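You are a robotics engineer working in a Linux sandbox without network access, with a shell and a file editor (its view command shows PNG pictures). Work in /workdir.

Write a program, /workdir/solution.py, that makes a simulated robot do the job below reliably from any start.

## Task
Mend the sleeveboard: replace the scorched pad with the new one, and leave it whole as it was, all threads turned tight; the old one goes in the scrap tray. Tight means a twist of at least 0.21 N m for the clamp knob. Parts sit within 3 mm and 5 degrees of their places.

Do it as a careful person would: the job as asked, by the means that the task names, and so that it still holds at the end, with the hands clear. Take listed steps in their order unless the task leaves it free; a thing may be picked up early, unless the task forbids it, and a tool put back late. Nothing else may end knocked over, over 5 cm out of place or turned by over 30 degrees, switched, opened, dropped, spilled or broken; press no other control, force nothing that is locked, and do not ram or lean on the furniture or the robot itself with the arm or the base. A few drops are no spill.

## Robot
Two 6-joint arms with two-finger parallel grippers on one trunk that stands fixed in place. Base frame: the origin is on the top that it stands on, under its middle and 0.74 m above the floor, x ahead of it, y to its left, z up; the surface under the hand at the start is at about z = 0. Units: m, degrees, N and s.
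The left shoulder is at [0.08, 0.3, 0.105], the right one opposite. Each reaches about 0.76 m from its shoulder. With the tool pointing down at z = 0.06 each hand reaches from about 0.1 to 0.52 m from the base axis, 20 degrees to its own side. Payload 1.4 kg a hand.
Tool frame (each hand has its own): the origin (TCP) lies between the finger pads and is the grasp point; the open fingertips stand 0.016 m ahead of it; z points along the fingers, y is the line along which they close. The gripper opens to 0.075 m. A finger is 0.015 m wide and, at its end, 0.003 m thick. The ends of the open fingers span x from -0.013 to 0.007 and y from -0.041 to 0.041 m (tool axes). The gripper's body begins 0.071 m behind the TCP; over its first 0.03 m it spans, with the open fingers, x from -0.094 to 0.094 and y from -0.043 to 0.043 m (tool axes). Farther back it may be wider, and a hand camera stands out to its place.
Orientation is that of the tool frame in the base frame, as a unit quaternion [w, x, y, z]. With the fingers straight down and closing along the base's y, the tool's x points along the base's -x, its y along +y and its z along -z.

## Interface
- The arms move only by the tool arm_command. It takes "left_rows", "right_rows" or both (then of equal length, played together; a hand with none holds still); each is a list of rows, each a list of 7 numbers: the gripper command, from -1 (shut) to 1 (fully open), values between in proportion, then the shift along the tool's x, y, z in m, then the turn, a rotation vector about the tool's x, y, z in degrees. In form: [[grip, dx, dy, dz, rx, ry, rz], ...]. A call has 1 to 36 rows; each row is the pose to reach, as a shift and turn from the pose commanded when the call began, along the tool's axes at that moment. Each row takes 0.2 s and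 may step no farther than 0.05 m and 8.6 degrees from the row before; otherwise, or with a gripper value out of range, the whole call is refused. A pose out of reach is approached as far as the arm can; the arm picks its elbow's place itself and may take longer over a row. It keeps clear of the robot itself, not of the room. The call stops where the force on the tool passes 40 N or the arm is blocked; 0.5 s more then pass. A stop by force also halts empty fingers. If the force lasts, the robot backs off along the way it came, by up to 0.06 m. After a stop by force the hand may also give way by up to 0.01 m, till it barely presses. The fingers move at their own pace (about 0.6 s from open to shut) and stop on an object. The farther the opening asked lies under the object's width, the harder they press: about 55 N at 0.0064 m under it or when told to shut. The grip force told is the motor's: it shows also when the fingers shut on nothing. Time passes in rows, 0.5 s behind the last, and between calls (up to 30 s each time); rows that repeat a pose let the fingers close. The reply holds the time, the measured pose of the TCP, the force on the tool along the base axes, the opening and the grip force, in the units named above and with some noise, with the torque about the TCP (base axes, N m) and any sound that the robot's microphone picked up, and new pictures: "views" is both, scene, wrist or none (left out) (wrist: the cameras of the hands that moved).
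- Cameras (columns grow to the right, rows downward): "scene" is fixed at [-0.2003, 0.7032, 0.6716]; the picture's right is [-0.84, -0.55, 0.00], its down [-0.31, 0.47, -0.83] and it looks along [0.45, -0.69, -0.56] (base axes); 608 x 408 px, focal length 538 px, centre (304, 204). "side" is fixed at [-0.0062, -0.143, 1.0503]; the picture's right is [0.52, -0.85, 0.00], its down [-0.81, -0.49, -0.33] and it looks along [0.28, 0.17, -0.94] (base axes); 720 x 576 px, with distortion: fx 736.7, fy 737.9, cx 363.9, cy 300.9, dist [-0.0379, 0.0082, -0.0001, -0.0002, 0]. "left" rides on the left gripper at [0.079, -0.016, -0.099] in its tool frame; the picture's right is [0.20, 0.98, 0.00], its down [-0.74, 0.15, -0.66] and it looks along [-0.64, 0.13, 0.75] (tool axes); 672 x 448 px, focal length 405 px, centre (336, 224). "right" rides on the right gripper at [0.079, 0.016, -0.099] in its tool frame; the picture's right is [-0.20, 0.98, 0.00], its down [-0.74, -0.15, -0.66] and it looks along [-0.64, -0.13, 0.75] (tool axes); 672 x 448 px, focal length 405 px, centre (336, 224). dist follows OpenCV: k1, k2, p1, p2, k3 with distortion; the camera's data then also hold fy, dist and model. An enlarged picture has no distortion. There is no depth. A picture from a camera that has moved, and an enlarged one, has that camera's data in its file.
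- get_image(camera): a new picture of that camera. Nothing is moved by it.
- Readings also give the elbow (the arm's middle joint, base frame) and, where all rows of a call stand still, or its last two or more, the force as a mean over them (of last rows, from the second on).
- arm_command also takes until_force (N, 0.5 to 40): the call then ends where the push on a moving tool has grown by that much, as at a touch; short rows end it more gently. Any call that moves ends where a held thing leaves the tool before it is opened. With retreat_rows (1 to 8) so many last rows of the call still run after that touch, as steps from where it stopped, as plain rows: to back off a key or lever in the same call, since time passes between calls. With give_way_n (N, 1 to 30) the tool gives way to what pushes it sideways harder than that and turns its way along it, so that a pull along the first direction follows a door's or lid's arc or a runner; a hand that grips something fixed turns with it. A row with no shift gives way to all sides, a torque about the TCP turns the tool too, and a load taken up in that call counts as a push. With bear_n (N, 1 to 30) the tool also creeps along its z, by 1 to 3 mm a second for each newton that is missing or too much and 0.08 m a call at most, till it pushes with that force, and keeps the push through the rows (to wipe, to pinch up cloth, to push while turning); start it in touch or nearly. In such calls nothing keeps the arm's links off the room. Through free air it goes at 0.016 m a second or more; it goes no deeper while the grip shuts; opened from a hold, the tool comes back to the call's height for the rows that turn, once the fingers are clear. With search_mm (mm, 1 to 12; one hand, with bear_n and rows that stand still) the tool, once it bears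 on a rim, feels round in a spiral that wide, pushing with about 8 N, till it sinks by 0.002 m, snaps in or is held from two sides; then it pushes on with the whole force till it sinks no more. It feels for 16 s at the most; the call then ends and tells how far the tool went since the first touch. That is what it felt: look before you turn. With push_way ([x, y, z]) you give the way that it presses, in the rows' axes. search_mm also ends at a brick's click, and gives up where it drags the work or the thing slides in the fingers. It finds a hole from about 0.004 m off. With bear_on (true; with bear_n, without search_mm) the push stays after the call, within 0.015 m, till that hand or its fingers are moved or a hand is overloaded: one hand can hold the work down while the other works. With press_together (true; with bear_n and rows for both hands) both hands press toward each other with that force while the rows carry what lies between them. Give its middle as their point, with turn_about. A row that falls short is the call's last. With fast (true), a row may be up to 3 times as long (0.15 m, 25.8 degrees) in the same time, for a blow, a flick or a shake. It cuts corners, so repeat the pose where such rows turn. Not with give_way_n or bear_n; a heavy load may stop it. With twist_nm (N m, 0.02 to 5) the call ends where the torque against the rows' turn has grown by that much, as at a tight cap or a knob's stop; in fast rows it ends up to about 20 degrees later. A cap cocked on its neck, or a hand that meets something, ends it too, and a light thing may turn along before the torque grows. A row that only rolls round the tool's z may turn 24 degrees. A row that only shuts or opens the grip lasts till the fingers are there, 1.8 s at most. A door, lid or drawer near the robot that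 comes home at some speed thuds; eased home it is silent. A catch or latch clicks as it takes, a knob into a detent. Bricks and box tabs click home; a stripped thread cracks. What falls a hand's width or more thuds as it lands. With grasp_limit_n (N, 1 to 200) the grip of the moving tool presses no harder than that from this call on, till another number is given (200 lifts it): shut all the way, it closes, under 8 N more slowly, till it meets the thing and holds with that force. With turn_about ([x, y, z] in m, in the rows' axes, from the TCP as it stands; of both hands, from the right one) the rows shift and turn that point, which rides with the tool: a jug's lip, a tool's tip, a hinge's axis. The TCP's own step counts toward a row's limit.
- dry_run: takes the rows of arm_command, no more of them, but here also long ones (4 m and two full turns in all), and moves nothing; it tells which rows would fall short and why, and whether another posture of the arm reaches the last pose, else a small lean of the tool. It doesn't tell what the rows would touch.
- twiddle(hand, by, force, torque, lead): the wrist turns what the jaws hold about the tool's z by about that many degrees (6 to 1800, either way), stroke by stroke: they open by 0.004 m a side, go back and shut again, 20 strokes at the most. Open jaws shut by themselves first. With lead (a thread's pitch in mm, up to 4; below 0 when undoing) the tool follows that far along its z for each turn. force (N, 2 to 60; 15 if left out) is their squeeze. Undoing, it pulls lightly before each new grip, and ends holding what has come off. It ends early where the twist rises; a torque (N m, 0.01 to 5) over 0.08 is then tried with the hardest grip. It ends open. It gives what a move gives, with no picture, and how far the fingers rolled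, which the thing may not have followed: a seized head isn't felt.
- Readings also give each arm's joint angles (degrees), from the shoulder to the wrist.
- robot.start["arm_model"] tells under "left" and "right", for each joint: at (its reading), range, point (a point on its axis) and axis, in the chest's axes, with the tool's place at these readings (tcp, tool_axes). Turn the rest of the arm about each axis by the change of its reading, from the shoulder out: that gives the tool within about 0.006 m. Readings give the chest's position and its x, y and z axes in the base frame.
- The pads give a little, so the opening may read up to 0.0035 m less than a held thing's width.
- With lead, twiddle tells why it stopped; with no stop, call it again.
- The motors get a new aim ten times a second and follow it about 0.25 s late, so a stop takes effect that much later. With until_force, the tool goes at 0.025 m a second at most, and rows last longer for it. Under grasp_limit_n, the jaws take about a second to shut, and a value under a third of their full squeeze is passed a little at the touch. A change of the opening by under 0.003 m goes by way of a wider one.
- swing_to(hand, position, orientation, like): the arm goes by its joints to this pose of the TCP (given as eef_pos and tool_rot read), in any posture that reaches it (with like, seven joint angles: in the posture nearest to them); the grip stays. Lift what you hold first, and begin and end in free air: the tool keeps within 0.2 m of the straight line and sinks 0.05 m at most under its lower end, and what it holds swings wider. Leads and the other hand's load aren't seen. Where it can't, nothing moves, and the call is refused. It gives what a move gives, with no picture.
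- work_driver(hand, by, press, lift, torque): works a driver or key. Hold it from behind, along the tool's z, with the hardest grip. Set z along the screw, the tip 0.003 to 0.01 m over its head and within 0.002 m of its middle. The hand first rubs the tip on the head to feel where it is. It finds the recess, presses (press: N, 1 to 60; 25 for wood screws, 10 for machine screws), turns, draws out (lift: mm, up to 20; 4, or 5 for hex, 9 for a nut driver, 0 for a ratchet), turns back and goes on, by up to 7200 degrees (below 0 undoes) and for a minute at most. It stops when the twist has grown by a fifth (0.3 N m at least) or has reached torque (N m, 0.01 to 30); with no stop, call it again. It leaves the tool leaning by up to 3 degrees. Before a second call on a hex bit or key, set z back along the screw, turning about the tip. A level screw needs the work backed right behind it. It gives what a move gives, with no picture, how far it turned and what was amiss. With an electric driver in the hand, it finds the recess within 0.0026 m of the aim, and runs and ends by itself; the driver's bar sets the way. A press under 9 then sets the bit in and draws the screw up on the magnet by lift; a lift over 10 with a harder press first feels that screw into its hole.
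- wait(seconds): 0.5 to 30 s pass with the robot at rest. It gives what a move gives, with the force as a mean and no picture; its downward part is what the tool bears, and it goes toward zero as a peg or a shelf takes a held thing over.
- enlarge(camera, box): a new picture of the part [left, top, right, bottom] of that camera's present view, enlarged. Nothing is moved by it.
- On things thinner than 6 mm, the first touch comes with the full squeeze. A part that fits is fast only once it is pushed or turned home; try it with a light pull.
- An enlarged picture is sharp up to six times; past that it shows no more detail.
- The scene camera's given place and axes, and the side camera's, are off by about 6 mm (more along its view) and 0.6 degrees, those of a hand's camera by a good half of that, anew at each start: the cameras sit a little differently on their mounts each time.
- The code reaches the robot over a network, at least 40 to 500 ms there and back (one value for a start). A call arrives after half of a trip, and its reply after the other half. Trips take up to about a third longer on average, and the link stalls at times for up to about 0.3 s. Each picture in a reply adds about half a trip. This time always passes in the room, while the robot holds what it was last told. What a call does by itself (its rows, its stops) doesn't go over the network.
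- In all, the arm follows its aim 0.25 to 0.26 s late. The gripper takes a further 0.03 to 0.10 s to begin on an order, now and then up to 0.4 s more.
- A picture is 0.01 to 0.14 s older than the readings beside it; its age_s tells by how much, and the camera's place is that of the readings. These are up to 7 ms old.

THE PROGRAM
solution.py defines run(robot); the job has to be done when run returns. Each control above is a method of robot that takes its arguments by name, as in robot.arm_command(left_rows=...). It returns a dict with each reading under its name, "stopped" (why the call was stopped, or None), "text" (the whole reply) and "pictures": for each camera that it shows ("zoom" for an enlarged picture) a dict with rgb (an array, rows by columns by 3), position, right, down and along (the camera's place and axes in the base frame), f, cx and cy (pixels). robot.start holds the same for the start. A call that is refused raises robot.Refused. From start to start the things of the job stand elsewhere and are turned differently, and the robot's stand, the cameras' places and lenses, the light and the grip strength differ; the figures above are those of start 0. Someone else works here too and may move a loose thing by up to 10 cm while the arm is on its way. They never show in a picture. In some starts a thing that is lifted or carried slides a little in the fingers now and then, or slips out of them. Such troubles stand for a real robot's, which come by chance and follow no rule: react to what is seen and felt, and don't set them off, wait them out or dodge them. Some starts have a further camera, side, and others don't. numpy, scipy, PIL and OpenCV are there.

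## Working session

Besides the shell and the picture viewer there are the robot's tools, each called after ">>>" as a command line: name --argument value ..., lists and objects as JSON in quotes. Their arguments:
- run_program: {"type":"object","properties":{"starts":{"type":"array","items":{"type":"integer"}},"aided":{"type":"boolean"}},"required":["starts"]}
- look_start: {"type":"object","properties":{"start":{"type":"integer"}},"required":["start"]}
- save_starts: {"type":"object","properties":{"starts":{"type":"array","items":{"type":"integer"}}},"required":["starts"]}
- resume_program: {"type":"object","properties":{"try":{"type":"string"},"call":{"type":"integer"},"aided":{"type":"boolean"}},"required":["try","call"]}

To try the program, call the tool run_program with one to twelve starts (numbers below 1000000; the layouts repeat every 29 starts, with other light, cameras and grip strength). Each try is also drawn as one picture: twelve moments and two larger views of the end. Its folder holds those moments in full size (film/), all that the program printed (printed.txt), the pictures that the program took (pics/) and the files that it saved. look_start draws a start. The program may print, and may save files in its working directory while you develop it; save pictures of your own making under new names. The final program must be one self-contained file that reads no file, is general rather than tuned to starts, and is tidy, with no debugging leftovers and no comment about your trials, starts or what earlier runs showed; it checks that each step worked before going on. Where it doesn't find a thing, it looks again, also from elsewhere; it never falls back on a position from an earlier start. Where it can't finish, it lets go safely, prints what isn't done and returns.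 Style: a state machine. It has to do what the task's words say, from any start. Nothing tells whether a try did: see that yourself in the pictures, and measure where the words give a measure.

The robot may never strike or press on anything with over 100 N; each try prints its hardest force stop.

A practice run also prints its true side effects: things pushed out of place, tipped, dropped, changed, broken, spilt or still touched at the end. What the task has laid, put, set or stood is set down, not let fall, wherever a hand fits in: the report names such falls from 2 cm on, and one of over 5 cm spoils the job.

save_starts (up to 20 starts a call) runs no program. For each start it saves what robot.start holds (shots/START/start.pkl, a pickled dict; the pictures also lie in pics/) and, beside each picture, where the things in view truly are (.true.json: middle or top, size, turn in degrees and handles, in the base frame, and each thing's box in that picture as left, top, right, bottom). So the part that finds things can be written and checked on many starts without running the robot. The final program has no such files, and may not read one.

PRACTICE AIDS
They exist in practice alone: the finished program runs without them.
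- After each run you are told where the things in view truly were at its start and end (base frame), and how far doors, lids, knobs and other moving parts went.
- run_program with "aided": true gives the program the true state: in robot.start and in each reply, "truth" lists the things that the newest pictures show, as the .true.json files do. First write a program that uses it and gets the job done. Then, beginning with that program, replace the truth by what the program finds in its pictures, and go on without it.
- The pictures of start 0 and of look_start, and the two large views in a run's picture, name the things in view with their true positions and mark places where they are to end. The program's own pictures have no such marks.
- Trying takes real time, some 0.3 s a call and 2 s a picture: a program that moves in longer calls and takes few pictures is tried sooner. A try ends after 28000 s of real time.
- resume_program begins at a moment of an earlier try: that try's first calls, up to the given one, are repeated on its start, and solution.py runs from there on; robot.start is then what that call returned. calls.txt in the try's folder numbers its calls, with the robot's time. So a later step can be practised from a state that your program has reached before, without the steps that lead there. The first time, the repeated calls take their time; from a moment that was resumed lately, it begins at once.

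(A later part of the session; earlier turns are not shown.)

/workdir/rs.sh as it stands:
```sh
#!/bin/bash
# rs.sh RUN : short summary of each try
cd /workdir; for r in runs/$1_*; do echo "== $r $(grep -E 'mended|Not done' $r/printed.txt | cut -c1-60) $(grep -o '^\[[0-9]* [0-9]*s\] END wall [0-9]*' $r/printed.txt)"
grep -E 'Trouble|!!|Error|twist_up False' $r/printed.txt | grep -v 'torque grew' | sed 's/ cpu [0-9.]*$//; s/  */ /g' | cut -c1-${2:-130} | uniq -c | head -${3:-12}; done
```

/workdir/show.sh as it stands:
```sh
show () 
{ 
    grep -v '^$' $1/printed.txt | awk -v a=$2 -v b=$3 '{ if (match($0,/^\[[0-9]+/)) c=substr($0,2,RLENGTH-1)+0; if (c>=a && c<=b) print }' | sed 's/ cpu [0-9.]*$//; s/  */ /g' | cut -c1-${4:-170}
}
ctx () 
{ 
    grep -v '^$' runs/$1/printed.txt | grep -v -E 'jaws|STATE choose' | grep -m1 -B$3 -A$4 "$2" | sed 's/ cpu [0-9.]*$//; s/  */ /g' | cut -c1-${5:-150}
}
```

>>> run_program --starts '[204,207,211,201,88,98,94,102,108,115,233,240]' --aided true

```text
start 204: the program ran to its end; ended at 1583 s after 766 calls; force stops 0; side effects: none; picture: runs/026_start204/film.png
truly, at the start (base frame, m): sleeveboard frame middle [0.232, -0.084, 0.06], turned -98.0 degrees; new pad middle [0.431, 0.243, 0.008], turned -97.0 degrees; clamp plate middle [0.218, -0.183, 0.107], turned -98.0 degrees; clamp knob middle [0.222, -0.153, 0.122], turned -98.0 degrees; clamp knob middle [0.214, -0.213, 0.122], turned -98.0 degrees; scorched pad middle [0.231, -0.086, 0.093], turned -98.0 degrees; scrap tray top [0.392, -0.13, 0.004], turned -83.0 degrees; scrap tray middle [0.392, -0.13, 0.013], turned -83.0 degrees; insulating board middle [0.414, -0.484, 0.014], turned -90.0 degrees; mica sheet middle [0.336, -0.493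, 0.014], turned -90.0 degrees; plate rest middle [0.373, -0.511, 0.006], turned -90.0 degrees; heating element middle [0.492, -0.493, 0.045], turned -90.0 degrees; pressure plate middle [0.258, -0.484, 0.021], turned -90.0 degrees; sleeveboard leaflet middle [0.603, 0.032, 0.133], turned -89.0 degrees; brass thumb nut middle [0.4, -0.66, 0.017], turned -90.0 degrees; ceramic sleeve middle [0.456, -0.66, 0.03], turned -90.0 degrees
truly, at the end (base frame, m): sleeveboard frame middle [0.232, -0.084, 0.06], turned -97.0 degrees; new pad middle [0.232, -0.087, 0.093], turned -98.0 degrees; clamp plate middle [0.219, -0.183, 0.107], turned -98.0 degrees; clamp knob middle [0.223, -0.154, 0.122], turned 114.0 degrees; clamp knob middle [0.215, -0.213, 0.122], turned 32.0 degrees; scorched pad middle [0.393, -0.129, 0.012], turned -82.0 degrees; scrap tray top [0.392, -0.13, 0.004], turned -83.0 degrees; pressure plate middle [0.258, -0.484, 0.021], turned -90.0 degrees; mica sheet middle [0.336, -0.493, 0.014], turned -90.0 degrees; plate rest middle [0.373, -0.511, 0.006], turned -90.0 degrees; insulating board middle [0.414, -0.484, 0.014], turned -90.0 degrees; heating element middle [0.492, -0.493, 0.045], turned -90.0 degrees; brass thumb nut middle [0.4, -0.66, 0.017], turned -90.0 degrees; ceramic sleeve middle [0.456, -0.66, 0.03], turned -90.0 degrees; ceramic sleeve middle [0.456, -0.705, 0.03], turned -90.0 degrees; scrap tray middle [0.392, -0.13, 0.013], turned -83.0 degrees

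start 207: the program ran to its end; ended at 1799 s after 840 calls; force stops 0; side effects: none; picture: runs/026_start207/film.png
truly, at the start (base frame, m): sleeveboard frame middle [0.213, -0.074, 0.06], turned -65.0 degrees; new pad middle [0.438, 0.291, 0.008], turned -80.0 degrees; clamp plate middle [0.254, -0.165, 0.107], turned -65.0 degrees; clamp knob middle [0.242, -0.138, 0.122], turned -65.0 degrees; clamp knob middle [0.267, -0.193, 0.122], turned -65.0 degrees; scorched pad middle [0.214, -0.077, 0.093], turned -65.0 degrees; scrap tray top [0.42, -0.203, 0.004], turned -82.0 degrees; scrap tray middle [0.42, -0.203, 0.013], turned -82.0 degrees; insulating board middle [0.414, -0.484, 0.014], turned -90.0 degrees; mica sheet middle [0.336, -0.493, 0.014], turned -90.0 degrees; plate rest middle [0.373, -0.511, 0.006], turned -90.0 degrees; heating element middle [0.492, -0.493, 0.045], turned -90.0 degrees; pressure plate middle [0.258, -0.484, 0.021], turned -90.0 degrees; sleeveboard leaflet middle [0.616, 0.083, 0.133], turned -89.0 degrees; brass thumb nut middle [0.4, -0.66, 0.017], turned -90.0 degrees; ceramic sleeve middle [0.456, -0.66, 0.03], turned -90.0 degrees
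truly, at the end (base frame, m): sleeveboard frame middle [0.212, -0.074, 0.06], turned -65.0 degrees; new pad middle [0.213, -0.076, 0.093], turned -65.0 degrees; clamp plate middle [0.255, -0.164, 0.107], turned -65.0 degrees; clamp knob middle [0.242, -0.138, 0.122], turned -5.0 degrees; clamp knob middle [0.267, -0.192, 0.122], turned -128.0 degrees; scorched pad middle [0.418, -0.203, 0.012], turned -82.0 degrees; scrap tray top [0.42, -0.203, 0.004], turned -82.0 degrees; pressure plate middle [0.258, -0.484, 0.021], turned -90.0 degrees; mica sheet middle [0.336, -0.493, 0.014], turned -90.0 degrees; plate rest middle [0.373, -0.511, 0.006], turned -90.0 degrees; insulating board middle [0.414, -0.484, 0.014], turned -90.0 degrees; heating element middle [0.492, -0.493, 0.045], turned -90.0 degrees; brass thumb nut middle [0.4, -0.66, 0.017], turned -90.0 degrees; scrap tray middle [0.42, -0.203, 0.013], turned -82.0 degrees; ceramic sleeve middle [0.456, -0.66, 0.03], turned -90.0 degrees; ceramic sleeve middle [0.456, -0.705, 0.03], turned -90.0 degrees

start 211: the program ran to its end; ended at 1566 s after 742 calls; force stops 0; side effects: none; picture: runs/026_start211/film.png
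truly, at the start (base frame, m): sleeveboard frame middle [0.234, 0.188, 0.06], turned -101.0 degrees; new pad middle [0.121, 0.507, 0.008], turned -147.0 degrees; clamp plate middle [0.215, 0.09, 0.107], turned -101.0 degrees; clamp knob middle [0.22, 0.119, 0.122], turned -101.0 degrees; clamp knob middle [0.209, 0.06, 0.122], turned -101.0 degrees; scorched pad middle [0.233, 0.186, 0.093], turned -101.0 degrees; scrap tray top [0.383, 0.22, 0.004], turned -90.0 degrees; ceramic sleeve middle [0.406, -0.31, 0.03], turned -90.0 degrees; ceramic sleeve middle [0.406, -0.355, 0.03], turned -90.0 degrees; brass thumb nut middle [0.35, -0.31, 0.017], turned -90.0 degrees; scrap tray middle [0.383, 0.22, 0.013], turned -90.0 degrees; parts board middle [0.378, -0.41, 0.012], turned -90.0 degrees; heating element middle [0.442, -0.143, 0.045], turned -90.0 degrees; insulating board middle [0.364, -0.134, 0.014], turned -90.0 degrees; plate rest middle [0.323, -0.161, 0.006], turned -90.0 degrees; mica sheet middle [0.286, -0.143, 0.014], turned -90.0 degrees
truly, at the end (base frame, m): sleeveboard frame middle [0.233, 0.188, 0.06], turned -101.0 degrees; new pad middle [0.232, 0.185, 0.093], turned -101.0 degrees; clamp plate middle [0.215, 0.09, 0.107], turned -101.0 degrees; clamp knob middle [0.209, 0.06, 0.122], turned 114.0 degrees; scorched pad middle [0.382, 0.218, 0.012], turned 90.0 degrees; scrap tray top [0.383, 0.22, 0.004], turned -90.0 degrees; soleplate middle [0.233, -0.405, 0.04], turned -90.0 degrees; parts board middle [0.378, -0.41, 0.012], turned -90.0 degrees; brass thumb nut middle [0.35, -0.31, 0.017], turned -90.0 degrees; ceramic sleeve middle [0.406, -0.355, 0.03], turned -90.0 degrees; ceramic sleeve middle [0.406, -0.31, 0.03], turned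 -90.0 degrees; scrap tray middle [0.383, 0.22, 0.013], turned -90.0 degrees; steel cover middle [0.223, -0.686, 0.019], turned -90.0 degrees; iron body middle [0.328, -0.686, 0.006], turned -90.0 degrees; mica sheet middle [0.286, -0.143, 0.014], turned -90.0 degrees; plate rest middle [0.323, -0.161, 0.006], turned -90.0 degrees

start 201: the program ran to its end; ended at 1849 s after 796 calls; force stops 0; side effects: none; picture: runs/026_start201/film.png
truly, at the start (base frame, m): sleeveboard frame middle [0.193, -0.073, 0.06], turned -101.0 degrees; new pad middle [0.479, 0.181, 0.008], turned 90.0 degrees; clamp plate middle [0.174, -0.171, 0.107], turned -101.0 degrees; clamp knob middle [0.18, -0.141, 0.122], turned -101.0 degrees; clamp knob middle [0.168, -0.2, 0.122], turned -101.0 degrees; scorched pad middle [0.193, -0.075, 0.093], turned -101.0 degrees; scrap tray top [0.351, -0.092, 0.004], turned -94.0 degrees; scrap tray middle [0.351, -0.092, 0.013], turned -94.0 degrees; sleeveboard leaflet middle [0.634, -0.124, 0.133], turned -88.0 degrees; insulating board middle [0.414, -0.584, 0.014], turned -90.0 degrees; mica sheet middle [0.336, -0.593, 0.014], turned -90.0 degrees; plate rest middle [0.373, -0.611, 0.006], turned -90.0 degrees; heating element middle [0.492, -0.593, 0.045], turned -90.0 degrees; pressure plate middle [0.258, -0.584, 0.021], turned -90.0 degrees
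truly, at the end (base frame, m): sleeveboard frame middle [0.193, -0.073, 0.06], turned -101.0 degrees; new pad middle [0.193, -0.076, 0.093], turned -102.0 degrees; clamp plate middle [0.173, -0.171, 0.107], turned -102.0 degrees; clamp knob middle [0.18, -0.142, 0.122], turned 159.0 degrees; clamp knob middle [0.168, -0.201, 0.122], turned 161.0 degrees; scorched pad middle [0.351, -0.093, 0.012], turned -94.0 degrees; scrap tray top [0.351, -0.092, 0.004], turned -94.0 degrees; pressure plate middle [0.258, -0.584, 0.021], turned -90.0 degrees; mica sheet middle [0.336, -0.593, 0.014], turned -90.0 degrees; plate rest middle [0.373, -0.611, 0.006], turned -90.0 degrees; insulating board middle [0.414, -0.584, 0.014], turned -90.0 degrees; heating element middle [0.492, -0.593, 0.045], turned -90.0 degrees; brass thumb nut middle [0.4, -0.76, 0.017], turned -90.0 degrees; scrap tray middle [0.351, -0.092, 0.013], turned -94.0 degrees; ceramic sleeve middle [0.456, -0.76, 0.03], turned -90.0 degrees; ceramic sleeve middle [0.456, -0.805, 0.03], turned -90.0 degrees

start 88: the program ran to its end; ended at 1682 s after 742 calls; force stops 0; side effects: none; picture: runs/026_start88/film.png
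truly, at the start (base frame, m): sleeveboard frame middle [0.232, -0.084, 0.06], turned -98.0 degrees; new pad middle [0.431, 0.243, 0.008], turned -97.0 degrees; clamp plate middle [0.218, -0.183, 0.107], turned -98.0 degrees; clamp knob middle [0.222, -0.153, 0.122], turned -98.0 degrees; clamp knob middle [0.214, -0.213, 0.122], turned -98.0 degrees; scorched pad middle [0.231, -0.086, 0.093], turned -98.0 degrees; scrap tray top [0.392, -0.13, 0.004], turned -83.0 degrees; scrap tray middle [0.392, -0.13, 0.013], turned -83.0 degrees; insulating board middle [0.414, -0.484, 0.014], turned -90.0 degrees; mica sheet middle [0.336, -0.493, 0.014], turned -90.0 degrees; plate rest middle [0.373, -0.511, 0.006], turned -90.0 degrees; heating element middle [0.492, -0.493, 0.045], turned -90.0 degrees; pressure plate middle [0.258, -0.484, 0.021], turned -90.0 degrees; sleeveboard leaflet middle [0.603, 0.032, 0.133], turned -89.0 degrees; brass thumb nut middle [0.4, -0.66, 0.017], turned -90.0 degrees; ceramic sleeve middle [0.456, -0.66, 0.03], turned -90.0 degrees
truly, at the end (base frame, m): sleeveboard frame middle [0.232, -0.084, 0.06], turned -98.0 degrees; new pad middle [0.232, -0.087, 0.093], turned -98.0 degrees; clamp plate middle [0.217, -0.183, 0.107], turned -98.0 degrees; clamp knob middle [0.222, -0.153, 0.122], turned 16.0 degrees; clamp knob middle [0.214, -0.213, 0.122], turned -3.0 degrees; scorched pad middle [0.393, -0.128, 0.012], turned -82.0 degrees; scrap tray top [0.392, -0.13, 0.004], turned -83.0 degrees; pressure plate middle [0.258, -0.484, 0.021], turned -90.0 degrees; mica sheet middle [0.336, -0.493, 0.014], turned -90.0 degrees; plate rest middle [0.373, -0.511, 0.006], turned -90.0 degrees; insulating board middle [0.414, -0.484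, 0.014], turned -90.0 degrees; heating element middle [0.492, -0.493, 0.045], turned -90.0 degrees; brass thumb nut middle [0.4, -0.66, 0.017], turned -90.0 degrees; ceramic sleeve middle [0.456, -0.66, 0.03], turned -90.0 degrees; scrap tray middle [0.392, -0.13, 0.013], turned -83.0 degrees; ceramic sleeve middle [0.456, -0.705, 0.03], turned -90.0 degrees

start 98: the program ran to its end; ended at 2028 s after 994 calls; force stops 0; side effects: none; picture: runs/026_start98/film.png
truly, at the start (base frame, m): sleeveboard frame middle [0.265, 0.015, 0.06], turned -99.0 degrees; new pad middle [0.464, 0.314, 0.008], turned -96.0 degrees; clamp plate middle [0.25, -0.084, 0.107], turned -99.0 degrees; clamp knob middle [0.254, -0.054, 0.122], turned -99.0 degrees; clamp knob middle [0.245, -0.113, 0.122], turned -99.0 degrees; scorched pad middle [0.264, 0.013, 0.093], turned -99.0 degrees; scrap tray top [0.432, -0.101, 0.004], turned -96.0 degrees; insulating board middle [0.414, -0.484, 0.014], turned -90.0 degrees; scrap tray middle [0.432, -0.101, 0.013], turned -96.0 degrees; mica sheet middle [0.336, -0.493, 0.014], turned -90.0 degrees; plate rest middle [0.373, -0.511, 0.006], turned -90.0 degrees; heating element middle [0.492, -0.493, 0.045], turned -90.0 degrees; pressure plate middle [0.258, -0.484, 0.021], turned -90.0 degrees; sleeveboard leaflet middle [0.636, 0.082, 0.133], turned -92.0 degrees; brass thumb nut middle [0.4, -0.66, 0.017], turned -90.0 degrees; ceramic sleeve middle [0.456, -0.66, 0.03], turned -90.0 degrees
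truly, at the end (base frame, m): sleeveboard frame middle [0.265, 0.015, 0.06], turned -99.0 degrees; new pad middle [0.266, 0.013, 0.093], turned -99.0 degrees; clamp plate middle [0.249, -0.083, 0.107], turned -99.0 degrees; clamp knob middle [0.254, -0.054, 0.122], turned -91.0 degrees; clamp knob middle [0.245, -0.113, 0.122], turned -20.0 degrees; scorched pad middle [0.428, -0.101, 0.012], turned -97.0 degrees; scrap tray top [0.432, -0.101, 0.004], turned -96.0 degrees; pressure plate middle [0.258, -0.484, 0.021], turned -90.0 degrees; mica sheet middle [0.336, -0.493, 0.014], turned -90.0 degrees; plate rest middle [0.373, -0.511, 0.006], turned -90.0 degrees; insulating board middle [0.414, -0.484, 0.014], turned -90.0 degrees; heating element middle [0.492, -0.493, 0.045], turned -90.0 degrees; brass thumb nut middle [0.4, -0.66, 0.017], turned -90.0 degrees; ceramic sleeve middle [0.456, -0.66, 0.03], turned -90.0 degrees; ceramic sleeve middle [0.456, -0.705, 0.03], turned -90.0 degrees; soleplate middle [0.283, -0.755, 0.04], turned -90.0 degrees

start 94: the program ran to its end; ended at 1899 s after 762 calls; force stops 0; side effects: none; picture: runs/026_start94/film.png
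truly, at the start (base frame, m): sleeveboard frame middle [0.21, -0.039, 0.06], turned -63.0 degrees; new pad middle [0.42, 0.182, 0.008], turned -108.0 degrees; clamp plate middle [0.256, -0.128, 0.107], turned -63.0 degrees; clamp knob middle [0.242, -0.102, 0.122], turned -63.0 degrees; clamp knob middle [0.27, -0.155, 0.122], turned -63.0 degrees; scorched pad middle [0.211, -0.042, 0.093], turned -63.0 degrees; scrap tray top [0.402, -0.266, 0.004], turned -92.0 degrees; scrap tray middle [0.402, -0.266, 0.013], turned -92.0 degrees; sleeveboard leaflet middle [0.624, -0.111, 0.133], turned -86.0 degrees; insulating board middle [0.414, -0.584, 0.014], turned -90.0 degrees; mica sheet middle [0.336, -0.593, 0.014], turned -90.0 degrees; plate rest middle [0.373, -0.611, 0.006], turned -90.0 degrees; heating element middle [0.492, -0.593, 0.045], turned -90.0 degrees; pressure plate middle [0.258, -0.584, 0.021], turned -90.0 degrees
truly, at the end (base frame, m): sleeveboard frame middle [0.211, -0.039, 0.06], turned -63.0 degrees; new pad middle [0.211, -0.042, 0.093], turned -63.0 degrees; clamp plate middle [0.256, -0.129, 0.107], turned -63.0 degrees; clamp knob middle [0.243, -0.102, 0.122], turned -48.0 degrees; clamp knob middle [0.27, -0.155, 0.122], turned -62.0 degrees; scorched pad middle [0.403, -0.267, 0.012], turned -93.0 degrees; scrap tray top [0.402, -0.266, 0.004], turned -92.0 degrees; pressure plate middle [0.258, -0.584, 0.021], turned -90.0 degrees; mica sheet middle [0.336, -0.593, 0.014], turned -90.0 degrees; scrap tray middle [0.402, -0.266, 0.013], turned -92.0 degrees; plate rest middle [0.373, -0.611, 0.006], turned -90.0 degrees; insulating board middle [0.414, -0.584, 0.014], turned -90.0 degrees; heating element middle [0.492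, -0.593, 0.045], turned -90.0 degrees; brass thumb nut middle [0.4, -0.76, 0.017], turned -90.0 degrees; ceramic sleeve middle [0.456, -0.76, 0.03], turned -90.0 degrees

start 102: the program ran to its end; ended at 3446 s after 1516 calls; force stops 0; side effects: none; picture: runs/026_start102/film.png
truly, at the start (base frame, m): sleeveboard frame middle [0.235, 0.152, 0.06], turned -80.0 degrees; new pad middle [0.41, 0.245, 0.008], turned 89.0 degrees; clamp plate middle [0.253, 0.054, 0.107], turned -80.0 degrees; clamp knob middle [0.247, 0.083, 0.122], turned -80.0 degrees; clamp knob middle [0.258, 0.024, 0.122], turned -80.0 degrees; scorched pad middle [0.235, 0.15, 0.093], turned -80.0 degrees; scrap tray top [0.399, -0.203, 0.004], turned -92.0 degrees; scrap tray middle [0.399, -0.203, 0.013], turned -92.0 degrees; insulating board middle [0.414, -0.484, 0.014], turned -90.0 degrees; mica sheet middle [0.336, -0.493, 0.014], turned -90.0 degrees; plate rest middle [0.373, -0.511, 0.006], turned -90.0 degrees; heating element middle [0.492, -0.493, 0.045], turned -90.0 degrees; pressure plate middle [0.258, -0.484, 0.021], turned -90.0 degrees; sleeveboard leaflet middle [0.605, -0.004, 0.133], turned -91.0 degrees; brass thumb nut middle [0.4, -0.66, 0.017], turned -90.0 degrees; ceramic sleeve middle [0.456, -0.66, 0.03], turned -90.0 degrees
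truly, at the end (base frame, m): sleeveboard frame middle [0.235, 0.152, 0.06], turned -80.0 degrees; new pad middle [0.235, 0.151, 0.093], turned -80.0 degrees; clamp plate middle [0.062, 0.095, 0.015], turned 7.0 degrees; clamp knob middle [0.116, 0.12, 0.009], turned -99.0 degrees; clamp knob middle [0.164, -0.056, 0.009], turned -137.0 degrees; scorched pad middle [0.4, -0.205, 0.012], turned -92.0 degrees; scrap tray top [0.399, -0.203, 0.004], turned -92.0 degrees; pressure plate middle [0.258, -0.484, 0.021], turned -90.0 degrees; mica sheet middle [0.336, -0.493, 0.014], turned -90.0 degrees; plate rest middle [0.373, -0.511, 0.006], turned -90.0 degrees; insulating board middle [0.414, -0.484, 0.014], turned -90.0 degrees; heating element middle [0.492, -0.493, 0.045], turned -90.0 degrees; scrap tray middle [0.399, -0.203, 0.013], turned -92.0 degrees; brass thumb nut middle [0.4, -0.66, 0.017], turned -90.0 degrees; ceramic sleeve middle [0.456, -0.66, 0.03], turned -90.0 degrees; ceramic sleeve middle [0.456, -0.705, 0.03], turned -90.0 degrees

start 108: the program ran to its end; ended at 1882 s after 802 calls; force stops 0; side effects: none; picture: runs/026_start108/film.png
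truly, at the start (base frame, m): sleeveboard frame middle [0.181, 0.04, 0.06], turned -66.0 degrees; new pad middle [0.412, 0.276, 0.008], turned -119.0 degrees; clamp plate middle [0.221, -0.051, 0.107], turned -66.0 degrees; clamp knob middle [0.209, -0.024, 0.122], turned -66.0 degrees; clamp knob middle [0.233, -0.079, 0.122], turned -66.0 degrees; scorched pad middle [0.182, 0.038, 0.093], turned -66.0 degrees; scrap tray top [0.405, -0.081, 0.004], turned -91.0 degrees; insulating board middle [0.414, -0.434, 0.014], turned -90.0 degrees; mica sheet middle [0.336, -0.443, 0.014], turned -90.0 degrees; plate rest middle [0.373, -0.461, 0.006], turned -90.0 degrees; heating element middle [0.492, -0.443, 0.045], turned -90.0 degrees; pressure plate middle [0.258, -0.434, 0.021], turned -90.0 degrees; scrap tray middle [0.405, -0.081, 0.013], turned -91.0 degrees; brass thumb nut middle [0.4, -0.61, 0.017], turned -90.0 degrees; ceramic sleeve middle [0.456, -0.61, 0.03], turned -90.0 degrees; sleeveboard leaflet middle [0.629, 0.031, 0.133], turned -91.0 degrees
truly, at the end (base frame, m): sleeveboard frame middle [0.182, 0.04, 0.06], turned -66.0 degrees; new pad middle [0.184, 0.039, 0.093], turned -67.0 degrees; clamp plate middle [0.221, -0.052, 0.107], turned -66.0 degrees; clamp knob middle [0.21, -0.024, 0.122], turned 133.0 degrees; clamp knob middle [0.234, -0.079, 0.122], turned -23.0 degrees; scorched pad middle [0.403, -0.082, 0.012], turned -91.0 degrees; scrap tray top [0.405, -0.081, 0.004], turned -91.0 degrees; pressure plate middle [0.258, -0.434, 0.021], turned -90.0 degrees; mica sheet middle [0.336, -0.443, 0.014], turned -90.0 degrees; plate rest middle [0.373, -0.461, 0.006], turned -90.0 degrees; insulating board middle [0.414, -0.434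, 0.014], turned -90.0 degrees; brass thumb nut middle [0.4, -0.61, 0.017], turned -90.0 degrees; heating element middle [0.492, -0.443, 0.045], turned -90.0 degrees; ceramic sleeve middle [0.456, -0.61, 0.03], turned -90.0 degrees; soleplate middle [0.283, -0.705, 0.04], turned -90.0 degrees; ceramic sleeve middle [0.456, -0.655, 0.03], turned -90.0 degrees

start 115: the program ran to its end; ended at 2114 s after 925 calls; force stops 0; side effects: none; picture: runs/026_start115/film.png
truly, at the start (base frame, m): sleeveboard frame middle [0.199, 0.058, 0.06], turned -55.0 degrees; new pad middle [0.255, 0.45, 0.008], turned 72.0 degrees; clamp plate middle [0.256, -0.023, 0.107], turned -55.0 degrees; clamp knob middle [0.239, 0.001, 0.122], turned -55.0 degrees; clamp knob middle [0.274, -0.048, 0.122], turned -55.0 degrees; scorched pad middle [0.2, 0.056, 0.093], turned -55.0 degrees; scrap tray top [0.413, 0.062, 0.004], turned -92.0 degrees; insulating board middle [0.414, -0.284, 0.014], turned -90.0 degrees; plate rest middle [0.373, -0.311, 0.006], turned -90.0 degrees; mica sheet middle [0.336, -0.293, 0.014], turned -90.0 degrees; heating element middle [0.492, -0.293, 0.045], turned -90.0 degrees; pressure plate middle [0.258, -0.284, 0.021], turned -90.0 degrees; brass thumb nut middle [0.4, -0.46, 0.017], turned -90.0 degrees; ceramic sleeve middle [0.456, -0.46, 0.03], turned -90.0 degrees; sleeveboard leaflet middle [0.6, 0.276, 0.133], turned -90.0 degrees; ceramic sleeve middle [0.456, -0.505, 0.03], turned -90.0 degrees
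truly, at the end (base frame, m): sleeveboard frame middle [0.198, 0.058, 0.06], turned -55.0 degrees; new pad middle [0.198, 0.056, 0.093], turned -55.0 degrees; clamp plate middle [0.255, -0.025, 0.107], turned -55.0 degrees; clamp knob middle [0.238, 0.0, 0.122], turned 69.0 degrees; clamp knob middle [0.273, -0.049, 0.122], turned -7.0 degrees; scorched pad middle [0.413, 0.06, 0.012], turned 88.0 degrees; scrap tray top [0.413, 0.062, 0.004], turned -92.0 degrees; pressure plate middle [0.258, -0.284, 0.021], turned -90.0 degrees; mica sheet middle [0.336, -0.293, 0.014], turned -90.0 degrees; brass thumb nut middle [0.4, -0.46, 0.017], turned -90.0 degrees; plate rest middle [0.373, -0.311, 0.006], turned -90.0 degrees; soleplate middle [0.283, -0.555, 0.04], turned -90.0 degrees; insulating board middle [0.414, -0.284, 0.014], turned -90.0 degrees; ceramic sleeve middle [0.456, -0.46, 0.03], turned -90.0 degrees; ceramic sleeve middle [0.456, -0.505, 0.03], turned -90.0 degrees; parts board middle [0.428, -0.56, 0.012], turned -90.0 degrees

start 233: the program ran to its end; ended at 2035 s after 759 calls; force stops 0; side effects: none; picture: runs/026_start233/film.png
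truly, at the start (base frame, m): sleeveboard frame middle [0.232, -0.084, 0.06], turned -98.0 degrees; new pad middle [0.431, 0.243, 0.008], turned -97.0 degrees; clamp plate middle [0.218, -0.183, 0.107], turned -98.0 degrees; clamp knob middle [0.222, -0.153, 0.122], turned -98.0 degrees; clamp knob middle [0.214, -0.213, 0.122], turned -98.0 degrees; scorched pad middle [0.231, -0.086, 0.093], turned -98.0 degrees; scrap tray top [0.392, -0.13, 0.004], turned -83.0 degrees; scrap tray middle [0.392, -0.13, 0.013], turned -83.0 degrees; insulating board middle [0.414, -0.484, 0.014], turned -90.0 degrees; mica sheet middle [0.336, -0.493, 0.014], turned -90.0 degrees; plate rest middle [0.373, -0.511, 0.006], turned -90.0 degrees; heating element middle [0.492, -0.493, 0.045], turned -90.0 degrees; pressure plate middle [0.258, -0.484, 0.021], turned -90.0 degrees; sleeveboard leaflet middle [0.603, 0.032, 0.133], turned -89.0 degrees; brass thumb nut middle [0.4, -0.66, 0.017], turned -90.0 degrees; ceramic sleeve middle [0.456, -0.66, 0.03], turned -90.0 degrees
truly, at the end (base frame, m): sleeveboard frame middle [0.232, -0.084, 0.06], turned -98.0 degrees; new pad middle [0.234, -0.088, 0.093], turned -98.0 degrees; clamp plate middle [0.22, -0.183, 0.107], turned -98.0 degrees; clamp knob middle [0.223, -0.154, 0.122], turned 18.0 degrees; clamp knob middle [0.215, -0.213, 0.122], turned 35.0 degrees; scorched pad middle [0.392, -0.131, 0.012], turned -83.0 degrees; scrap tray top [0.392, -0.13, 0.004], turned -83.0 degrees; pressure plate middle [0.258, -0.484, 0.021], turned -90.0 degrees; mica sheet middle [0.336, -0.493, 0.014], turned -90.0 degrees; plate rest middle [0.373, -0.511, 0.006], turned -90.0 degrees; insulating board middle [0.414, -0.484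, 0.014], turned -90.0 degrees; heating element middle [0.492, -0.493, 0.045], turned -90.0 degrees; brass thumb nut middle [0.4, -0.66, 0.017], turned -90.0 degrees; ceramic sleeve middle [0.456, -0.66, 0.03], turned -90.0 degrees; ceramic sleeve middle [0.456, -0.705, 0.03], turned -90.0 degrees; soleplate middle [0.283, -0.755, 0.04], turned -90.0 degrees

start 240: the program ran to its end; ended at 1681 s after 777 calls; force stops 0; side effects: none; picture: runs/026_start240/film.png
truly, at the start (base frame, m): sleeveboard frame middle [0.234, 0.188, 0.06], turned -101.0 degrees; new pad middle [0.121, 0.507, 0.008], turned -147.0 degrees; clamp plate middle [0.215, 0.09, 0.107], turned -101.0 degrees; clamp knob middle [0.22, 0.119, 0.122], turned -101.0 degrees; clamp knob middle [0.209, 0.06, 0.122], turned -101.0 degrees; scorched pad middle [0.233, 0.186, 0.093], turned -101.0 degrees; scrap tray top [0.383, 0.22, 0.004], turned -90.0 degrees; ceramic sleeve middle [0.406, -0.31, 0.03], turned -90.0 degrees; ceramic sleeve middle [0.406, -0.355, 0.03], turned -90.0 degrees; brass thumb nut middle [0.35, -0.31, 0.017], turned -90.0 degrees; scrap tray middle [0.383, 0.22, 0.013], turned -90.0 degrees; parts board middle [0.378, -0.41, 0.012], turned -90.0 degrees; heating element middle [0.442, -0.143, 0.045], turned -90.0 degrees; insulating board middle [0.364, -0.134, 0.014], turned -90.0 degrees; plate rest middle [0.323, -0.161, 0.006], turned -90.0 degrees; mica sheet middle [0.286, -0.143, 0.014], turned -90.0 degrees
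truly, at the end (base frame, m): sleeveboard frame middle [0.233, 0.188, 0.06], turned -101.0 degrees; new pad middle [0.234, 0.185, 0.093], turned -101.0 degrees; clamp plate middle [0.215, 0.09, 0.107], turned -101.0 degrees; clamp knob middle [0.22, 0.12, 0.122], turned -30.0 degrees; clamp knob middle [0.209, 0.061, 0.122], turned -20.0 degrees; scorched pad middle [0.383, 0.218, 0.012], turned 90.0 degrees; scrap tray top [0.383, 0.22, 0.004], turned -90.0 degrees; soleplate middle [0.233, -0.405, 0.04], turned -90.0 degrees; parts board middle [0.378, -0.41, 0.012], turned -90.0 degrees; brass thumb nut middle [0.35, -0.31, 0.017], turned -90.0 degrees; ceramic sleeve middle [0.406, -0.355, 0.03], turned -90.0 degrees; ceramic sleeve middle [0.406, -0.31, 0.03], turned -90.0 degrees; scrap tray middle [0.383, 0.22, 0.013], turned -90.0 degrees; steel cover middle [0.223, -0.686, 0.019], turned -90.0 degrees; iron body middle [0.328, -0.686, 0.006], turned -90.0 degrees; mica sheet middle [0.286, -0.143, 0.014], turned -90.0 degrees
```

```bash
cd /workdir; ./rs.sh 026 150 10
```

```text
== runs/026_start102 Not done: the plate is not in its place; the first knob is n [1516 3446s] END wall 4314
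      1 [317 778s] !! heard: thud | stopped in row 16 (right hand): the held thing left the tool; the commanded pose is now the measured one
      1 Trouble: the right hand stopped in row 16 (right hand): the held thing left the tool; the commanded pose is now the measured one.
      3 Trouble: the plate is nowhere to be seen.
      1 Trouble: the plate is not seen where it was.
      2 Trouble: the plate is nowhere to be seen.
== runs/026_start108 The sleeveboard is mended. [802 1882s] END wall 2575
== runs/026_start115 The sleeveboard is mended. [925 2114s] END wall 3103
      1 Trouble: the new pad is not seen where it was.
== runs/026_start201 The sleeveboard is mended. [796 1849s] END wall 2860
== runs/026_start204 The sleeveboard is mended. [766 1583s] END wall 2105
== runs/026_start207 The sleeveboard is mended. [840 1799s] END wall 2606
      1 [395 877s] !! stopped in row 10 (left hand): the held thing left the tool; the commanded pose is now the measured one
      1 Trouble: the left hand could not be lifted: stopped in row 10 (left hand): the held thing left the tool; the commanded pose is now the measured one.
== runs/026_start211 The sleeveboard is mended. [742 1566s] END wall 2139
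== runs/026_start233 The sleeveboard is mended. [759 2035s] END wall 2885
== runs/026_start240 The sleeveboard is mended. [777 1681s] END wall 2384
      1 Trouble: the plate is not seen where it was.
== runs/026_start88 The sleeveboard is mended. [742 1682s] END wall 2392
== runs/026_start94 The sleeveboard is mended. [762 1899s] END wall 2336
      1 [728 1833s] twist_up False yaw 347 T [0.02, 0.01, 0.0, -0.02, -0.03, 0.07, 0.0, 0.01, 0.31]
== runs/026_start98 The sleeveboard is mended. [994 2028s] END wall 2956
      1 Trouble: the new pad does not go over the studs.
      1 [881 1698s] twist_up False yaw 394 T [0.03, -0.04, -0.04, 0.1, 0.4, 0.25, 0.46, 0.31, 0.5]
```

View /workdir/runs/026_start102/film.png

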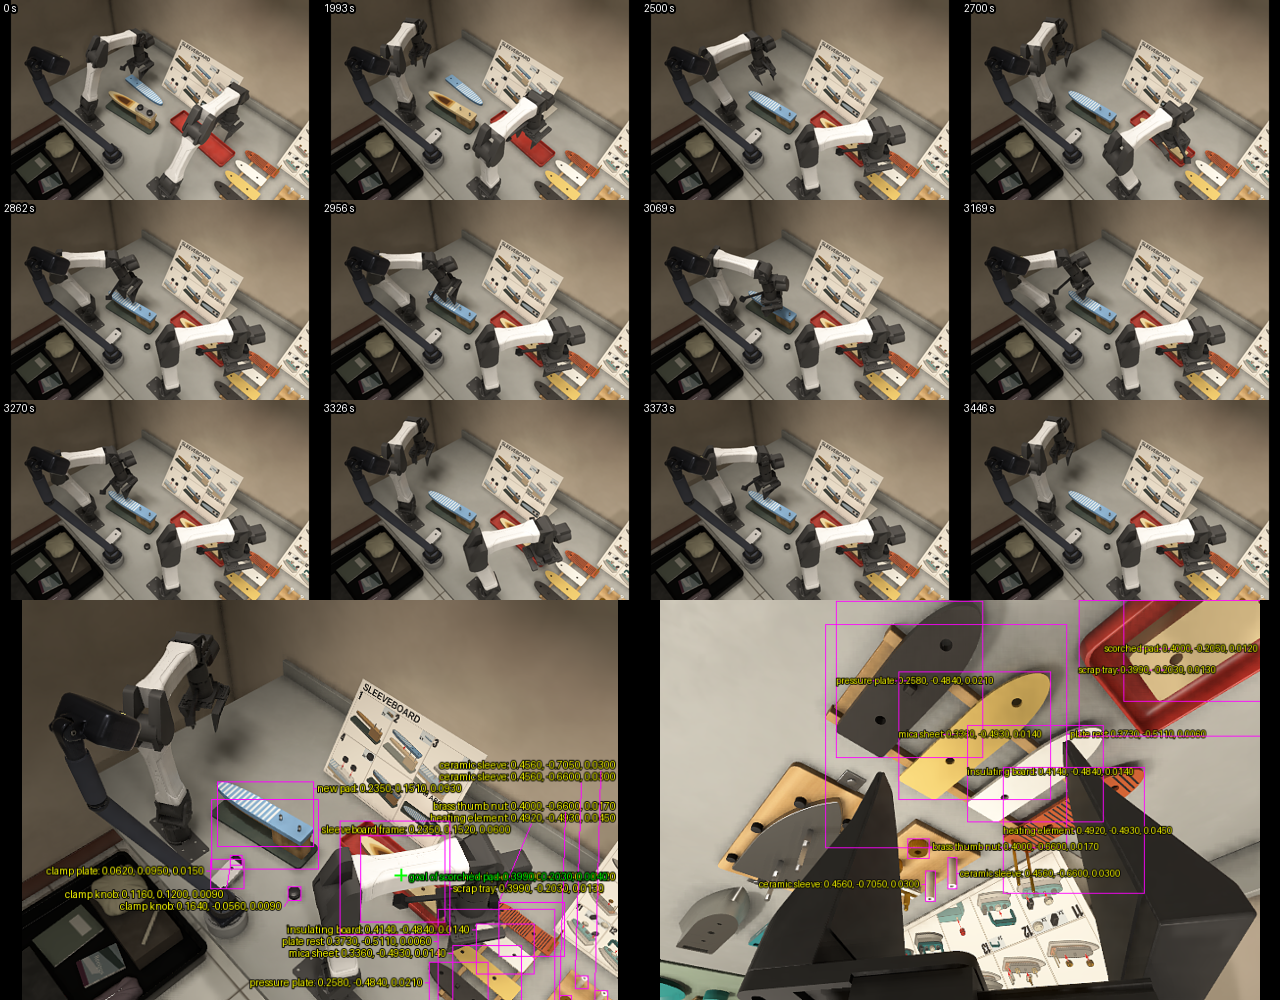

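```bash
cd /workdir; grep -H -E 'left the tool|left the fingers' runs/0*/printed.txt | grep -v Trouble:.*stopped | cut -c1-140; . show.sh; show runs/026_start102 300 330 150 | grep -v jaws | head -50
```

```text
runs/016_start13/printed.txt:[298 638s]    !! stopped in row 9 (right hand): the held thing left the tool; the commanded pose is now the mea
runs/018_start102/printed.txt:[857 1668s]    !! stopped in row 14 (right hand): the held thing left the tool; the commanded pose is now the 
runs/018_start102/printed.txt:[886 1742s]    !! stopped in row 14 (right hand): the held thing left the tool; the commanded pose is now the 
runs/018_start88/printed.txt:[270 602s]    !! stopped in row 9 (right hand): the held thing left the tool; the commanded pose is now the mea
runs/018_start88/printed.txt:[461 906s]    !! stopped in row 14 (left hand): the held thing left the tool; the commanded pose is now the mea
runs/018_start88/printed.txt:[660 1232s]    !! stopped in row 33 (left hand): the held thing left the tool; the commanded pose is now the me
runs/018_start88/printed.txt:[698 1290s]    !! stopped in row 10 (left hand): the held thing left the tool; the commanded pose is now the me
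runs/018_start88/printed.txt:[734 1352s]    !! stopped in row 7 (left hand): the held thing left the tool; the commanded pose is now the mea
runs/018_start94/printed.txt:[271 690s]    !! stopped in row 10 (right hand): the held thing left the tool; the commanded pose is now the me
runs/018_start94/printed.txt:[298 748s]    !! stopped in row 13 (right hand): the held thing left the tool; the commanded pose is now the me
runs/018_start94/printed.txt:[328 811s]    !! stopped in row 13 (right hand): the held thing left the tool; the commanded pose is now the me
runs/018_start94/printed.txt:[348 857s]    !! stopped in row 10 (right hand): the held thing left the tool; the commanded pose is now the me
runs/018_start94/printed.txt:[370 908s]    !! stopped in row 10 (right hand): the held thing left the tool; the commanded pose is now the me
runs/018_start94/printed.txt:[389 951s]    !! stopped in row 10 (right hand): the held thing left the tool; the commanded pose is now the me
runs/018_start94/printed.txt:[409 995s]    !! stopped in row 10 (right hand): the held thing left the tool; the commanded pose is now the me
runs/018_start94/printed.txt:[431 1043s]    !! stopped in row 11 (right hand): the held thing left the tool; the commanded pose is now the m
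runs/018_start94/printed.txt:[452 1092s]    !! stopped in row 10 (right hand): the held thing left the tool; the commanded pose is now the m
runs/018_start94/printed.txt:[472 1138s]    !! stopped in row 10 (right hand): the held thing left the tool; the commanded pose is now the m
runs/018_start94/printed.txt:[496 1190s]    !! stopped in row 11 (right hand): the held thing left the tool; the commanded pose is now the m
runs/018_start94/printed.txt:[523 1247s]    !! stopped in row 10 (right hand): the held thing left the tool; the commanded pose is now the m
runs/018_start94/printed.txt:[545 1297s]    !! stopped in row 10 (right hand): the held thing left the tool; the commanded pose is now the m
runs/018_start94/printed.txt:[565 1340s]    !! stopped in row 10 (right hand): the held thing left the tool; the commanded pose is now the m
runs/018_start94/printed.txt:[587 1391s]    !! stopped in row 10 (right hand): the held thing left the tool; the commanded pose is now the m
runs/018_start94/printed.txt:[615 1450s]    !! stopped in row 10 (right hand): the held thing left the tool; the commanded pose is now the m
runs/018_start98/printed.txt:[635 1100s]    !! stopped in row 14 (left hand): the held thing left the tool; the commanded pose is now the me
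runs/026_start102/printed.txt:[317 778s]    !! heard: thud | stopped in row 16 (right hand): the held thing left the tool; the commanded pos
runs/026_start207/printed.txt:[395 877s]    !! stopped in row 10 (left hand): the held thing left the tool; the commanded pose is now the me
[306 761s] lower right left -0.1 side [-0.4 -1.4] F [1.6 4.1 2.1]
[316 774s] track right plate True 0.93/128 0.93/128 moved 1.1mm 0.5deg err -0.5 -3.2 1.2 yaw -0.1 tilt 0.6/0 0.2s
[316 774s] STATE choose wall 1206
[316 774s] STATE put_aside ['plate'] wall 1206
[317 778s] !! heard: thud | stopped in row 16 (right hand): the held thing left the tool; the commanded pose is now the measured one
Trouble: the right hand stopped in row 16 (right hand): the held thing left the tool; the commanded pose is now the measured one.
[317 778s] STATE recover wall 1209
[322 784s] STATE choose wall 1211
[322 784s] STATE search ['plate'] wall 1211
[324 784s] track scene plate True 0.65/148 0.65/148 moved 20.0mm 0.4deg err 152.9 74.0 91.9 yaw -86.6 tilt 0.0/10 0.2s
[324 784s] track side plate True 0.52/167 0.65/174 moved 16.5mm 2.3deg err 139.0 65.1 91.8 yaw -88.9 tilt 0.0/10 0.3s
[324 784s] find plate True err 139.0 65.1 91.8 yaw -88.9 tilt 0.0/10
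[326 795s] travel right to [ 240. -426. 187.] off 1.1
[327 799s] travel left to [218. 237. 144.] off 6.6
```

```bash
cd /workdir; . show.sh; grep -E 'STATE|Trouble|note_support|find ' runs/026_start102/printed.txt | sed -n '20,200p' | sed 's/ cpu [0-9.]*$//; s/  */ /g' | cut -c1-100 | grep -v 'STATE choose' | awk '{k=$3" "$4" "$5; if(k!=p) print; p=k}' | head -70
```

```text
[165 415s] STATE put_aside ['first knob'] wall 852
[186 445s] note_support first knob None
[186 445s] STATE undo_knob ['second knob'] wall 878
[271 684s] STATE put_aside ['second knob'] wall 1144
[288 720s] note_support second knob None
[288 720s] STATE remove_part ['plate'] wall 1169
[316 774s] STATE put_aside ['plate'] wall 1206
Trouble: the right hand stopped in row 16 (right hand): the held thing left the tool; the commanded 
[317 778s] STATE recover wall 1209
[322 784s] STATE search ['plate'] wall 1211
[324 784s] find plate True err 139.0 65.1 91.8 yaw -88.9 tilt 0.0/10
[361 874s] find plate False 
[366 885s] find plate True err 202.4 -40.1 76.0 yaw -86.3 tilt 0.0/10
[388 945s] find plate False 
[395 961s] find plate True err 197.1 -88.0 4.1 yaw 5.0 tilt 0.0/10
[401 977s] find plate False 
[413 1007s] find plate True err 165.7 34.4 76.1 yaw -89.4 tilt 0.0/10
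[440 1058s] find plate False 
[452 1084s] find plate True err 164.0 33.9 76.1 yaw -89.1 tilt 0.0/10
[466 1120s] find plate False 
[476 1141s] find plate True err 162.6 33.9 76.1 yaw -89.0 tilt 0.0/10
[504 1199s] find plate False 
Trouble: the plate is nowhere to be seen.
[511 1212s] STATE recover wall 1838
[515 1221s] STATE search ['plate'] wall 1844
[517 1221s] find plate True err 158.2 61.6 76.0 yaw -89.4 tilt 0.0/10
[532 1254s] find plate False 
[539 1274s] find plate True err 134.4 67.9 91.8 yaw -89.2 tilt 0.0/10
[554 1312s] find plate False 
[560 1333s] find plate True err 134.2 67.5 91.8 yaw -89.0 tilt 0.0/10
[644 1555s] find plate False 
[656 1583s] find plate True err 159.2 36.4 76.1 yaw -89.1 tilt 0.0/10
[670 1616s] find plate False 
Trouble: the plate is nowhere to be seen.
[697 1675s] STATE recover wall 2642
[701 1686s] STATE search ['plate'] wall 2647
[703 1686s] find plate True err 153.0 70.8 76.1 yaw -89.3 tilt 0.0/10
[747 1799s] find plate False 
[754 1822s] find plate True err 128.9 96.8 91.9 yaw 87.1 tilt 0.0/10
[768 1860s] find plate False 
[781 1889s] find plate True err 12.6 12.2 -9.1 yaw 2.6 tilt 0.0/10
[824 1982s] find plate False 
[835 2006s] find plate True err 156.1 37.7 76.1 yaw -89.5 tilt 0.0/10
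[849 2036s] find plate False 
[859 2060s] find plate True err 154.9 38.5 76.1 yaw -89.0 tilt 0.0/10
[873 2090s] find plate False 
Trouble: the plate is nowhere to be seen.
[885 2112s] STATE recover wall 3196
[889 2124s] STATE search ['plate'] wall 3203
[891 2124s] find plate True err 150.0 66.6 76.0 yaw -89.1 tilt 0.0/10
[901 2148s] note_support plate None
[901 2148s] STATE scrap_part ['old pad'] wall 3232
[948 2219s] note_support old pad tray
[948 2219s] STATE fit_part ['new pad'] wall 3276
[1015 2323s] STATE fit_part ['plate'] wall 3332
Trouble: the plate is not seen where it was.
[1020 2329s] STATE recover wall 3336
[1025 2336s] STATE search ['plate'] wall 3338
[1027 2336s] find plate True err 135.4 75.8 75.9 yaw -89.3 tilt 0.1/10
[1169 2678s] find plate False 
Trouble: the plate is nowhere to be seen.
[1212 2763s] STATE recover wall 3738
[1216 2772s] STATE search ['plate'] wall 3741
[1218 2772s] find plate True err 147.6 48.1 76.0 yaw -87.1 tilt 0.0/10
```

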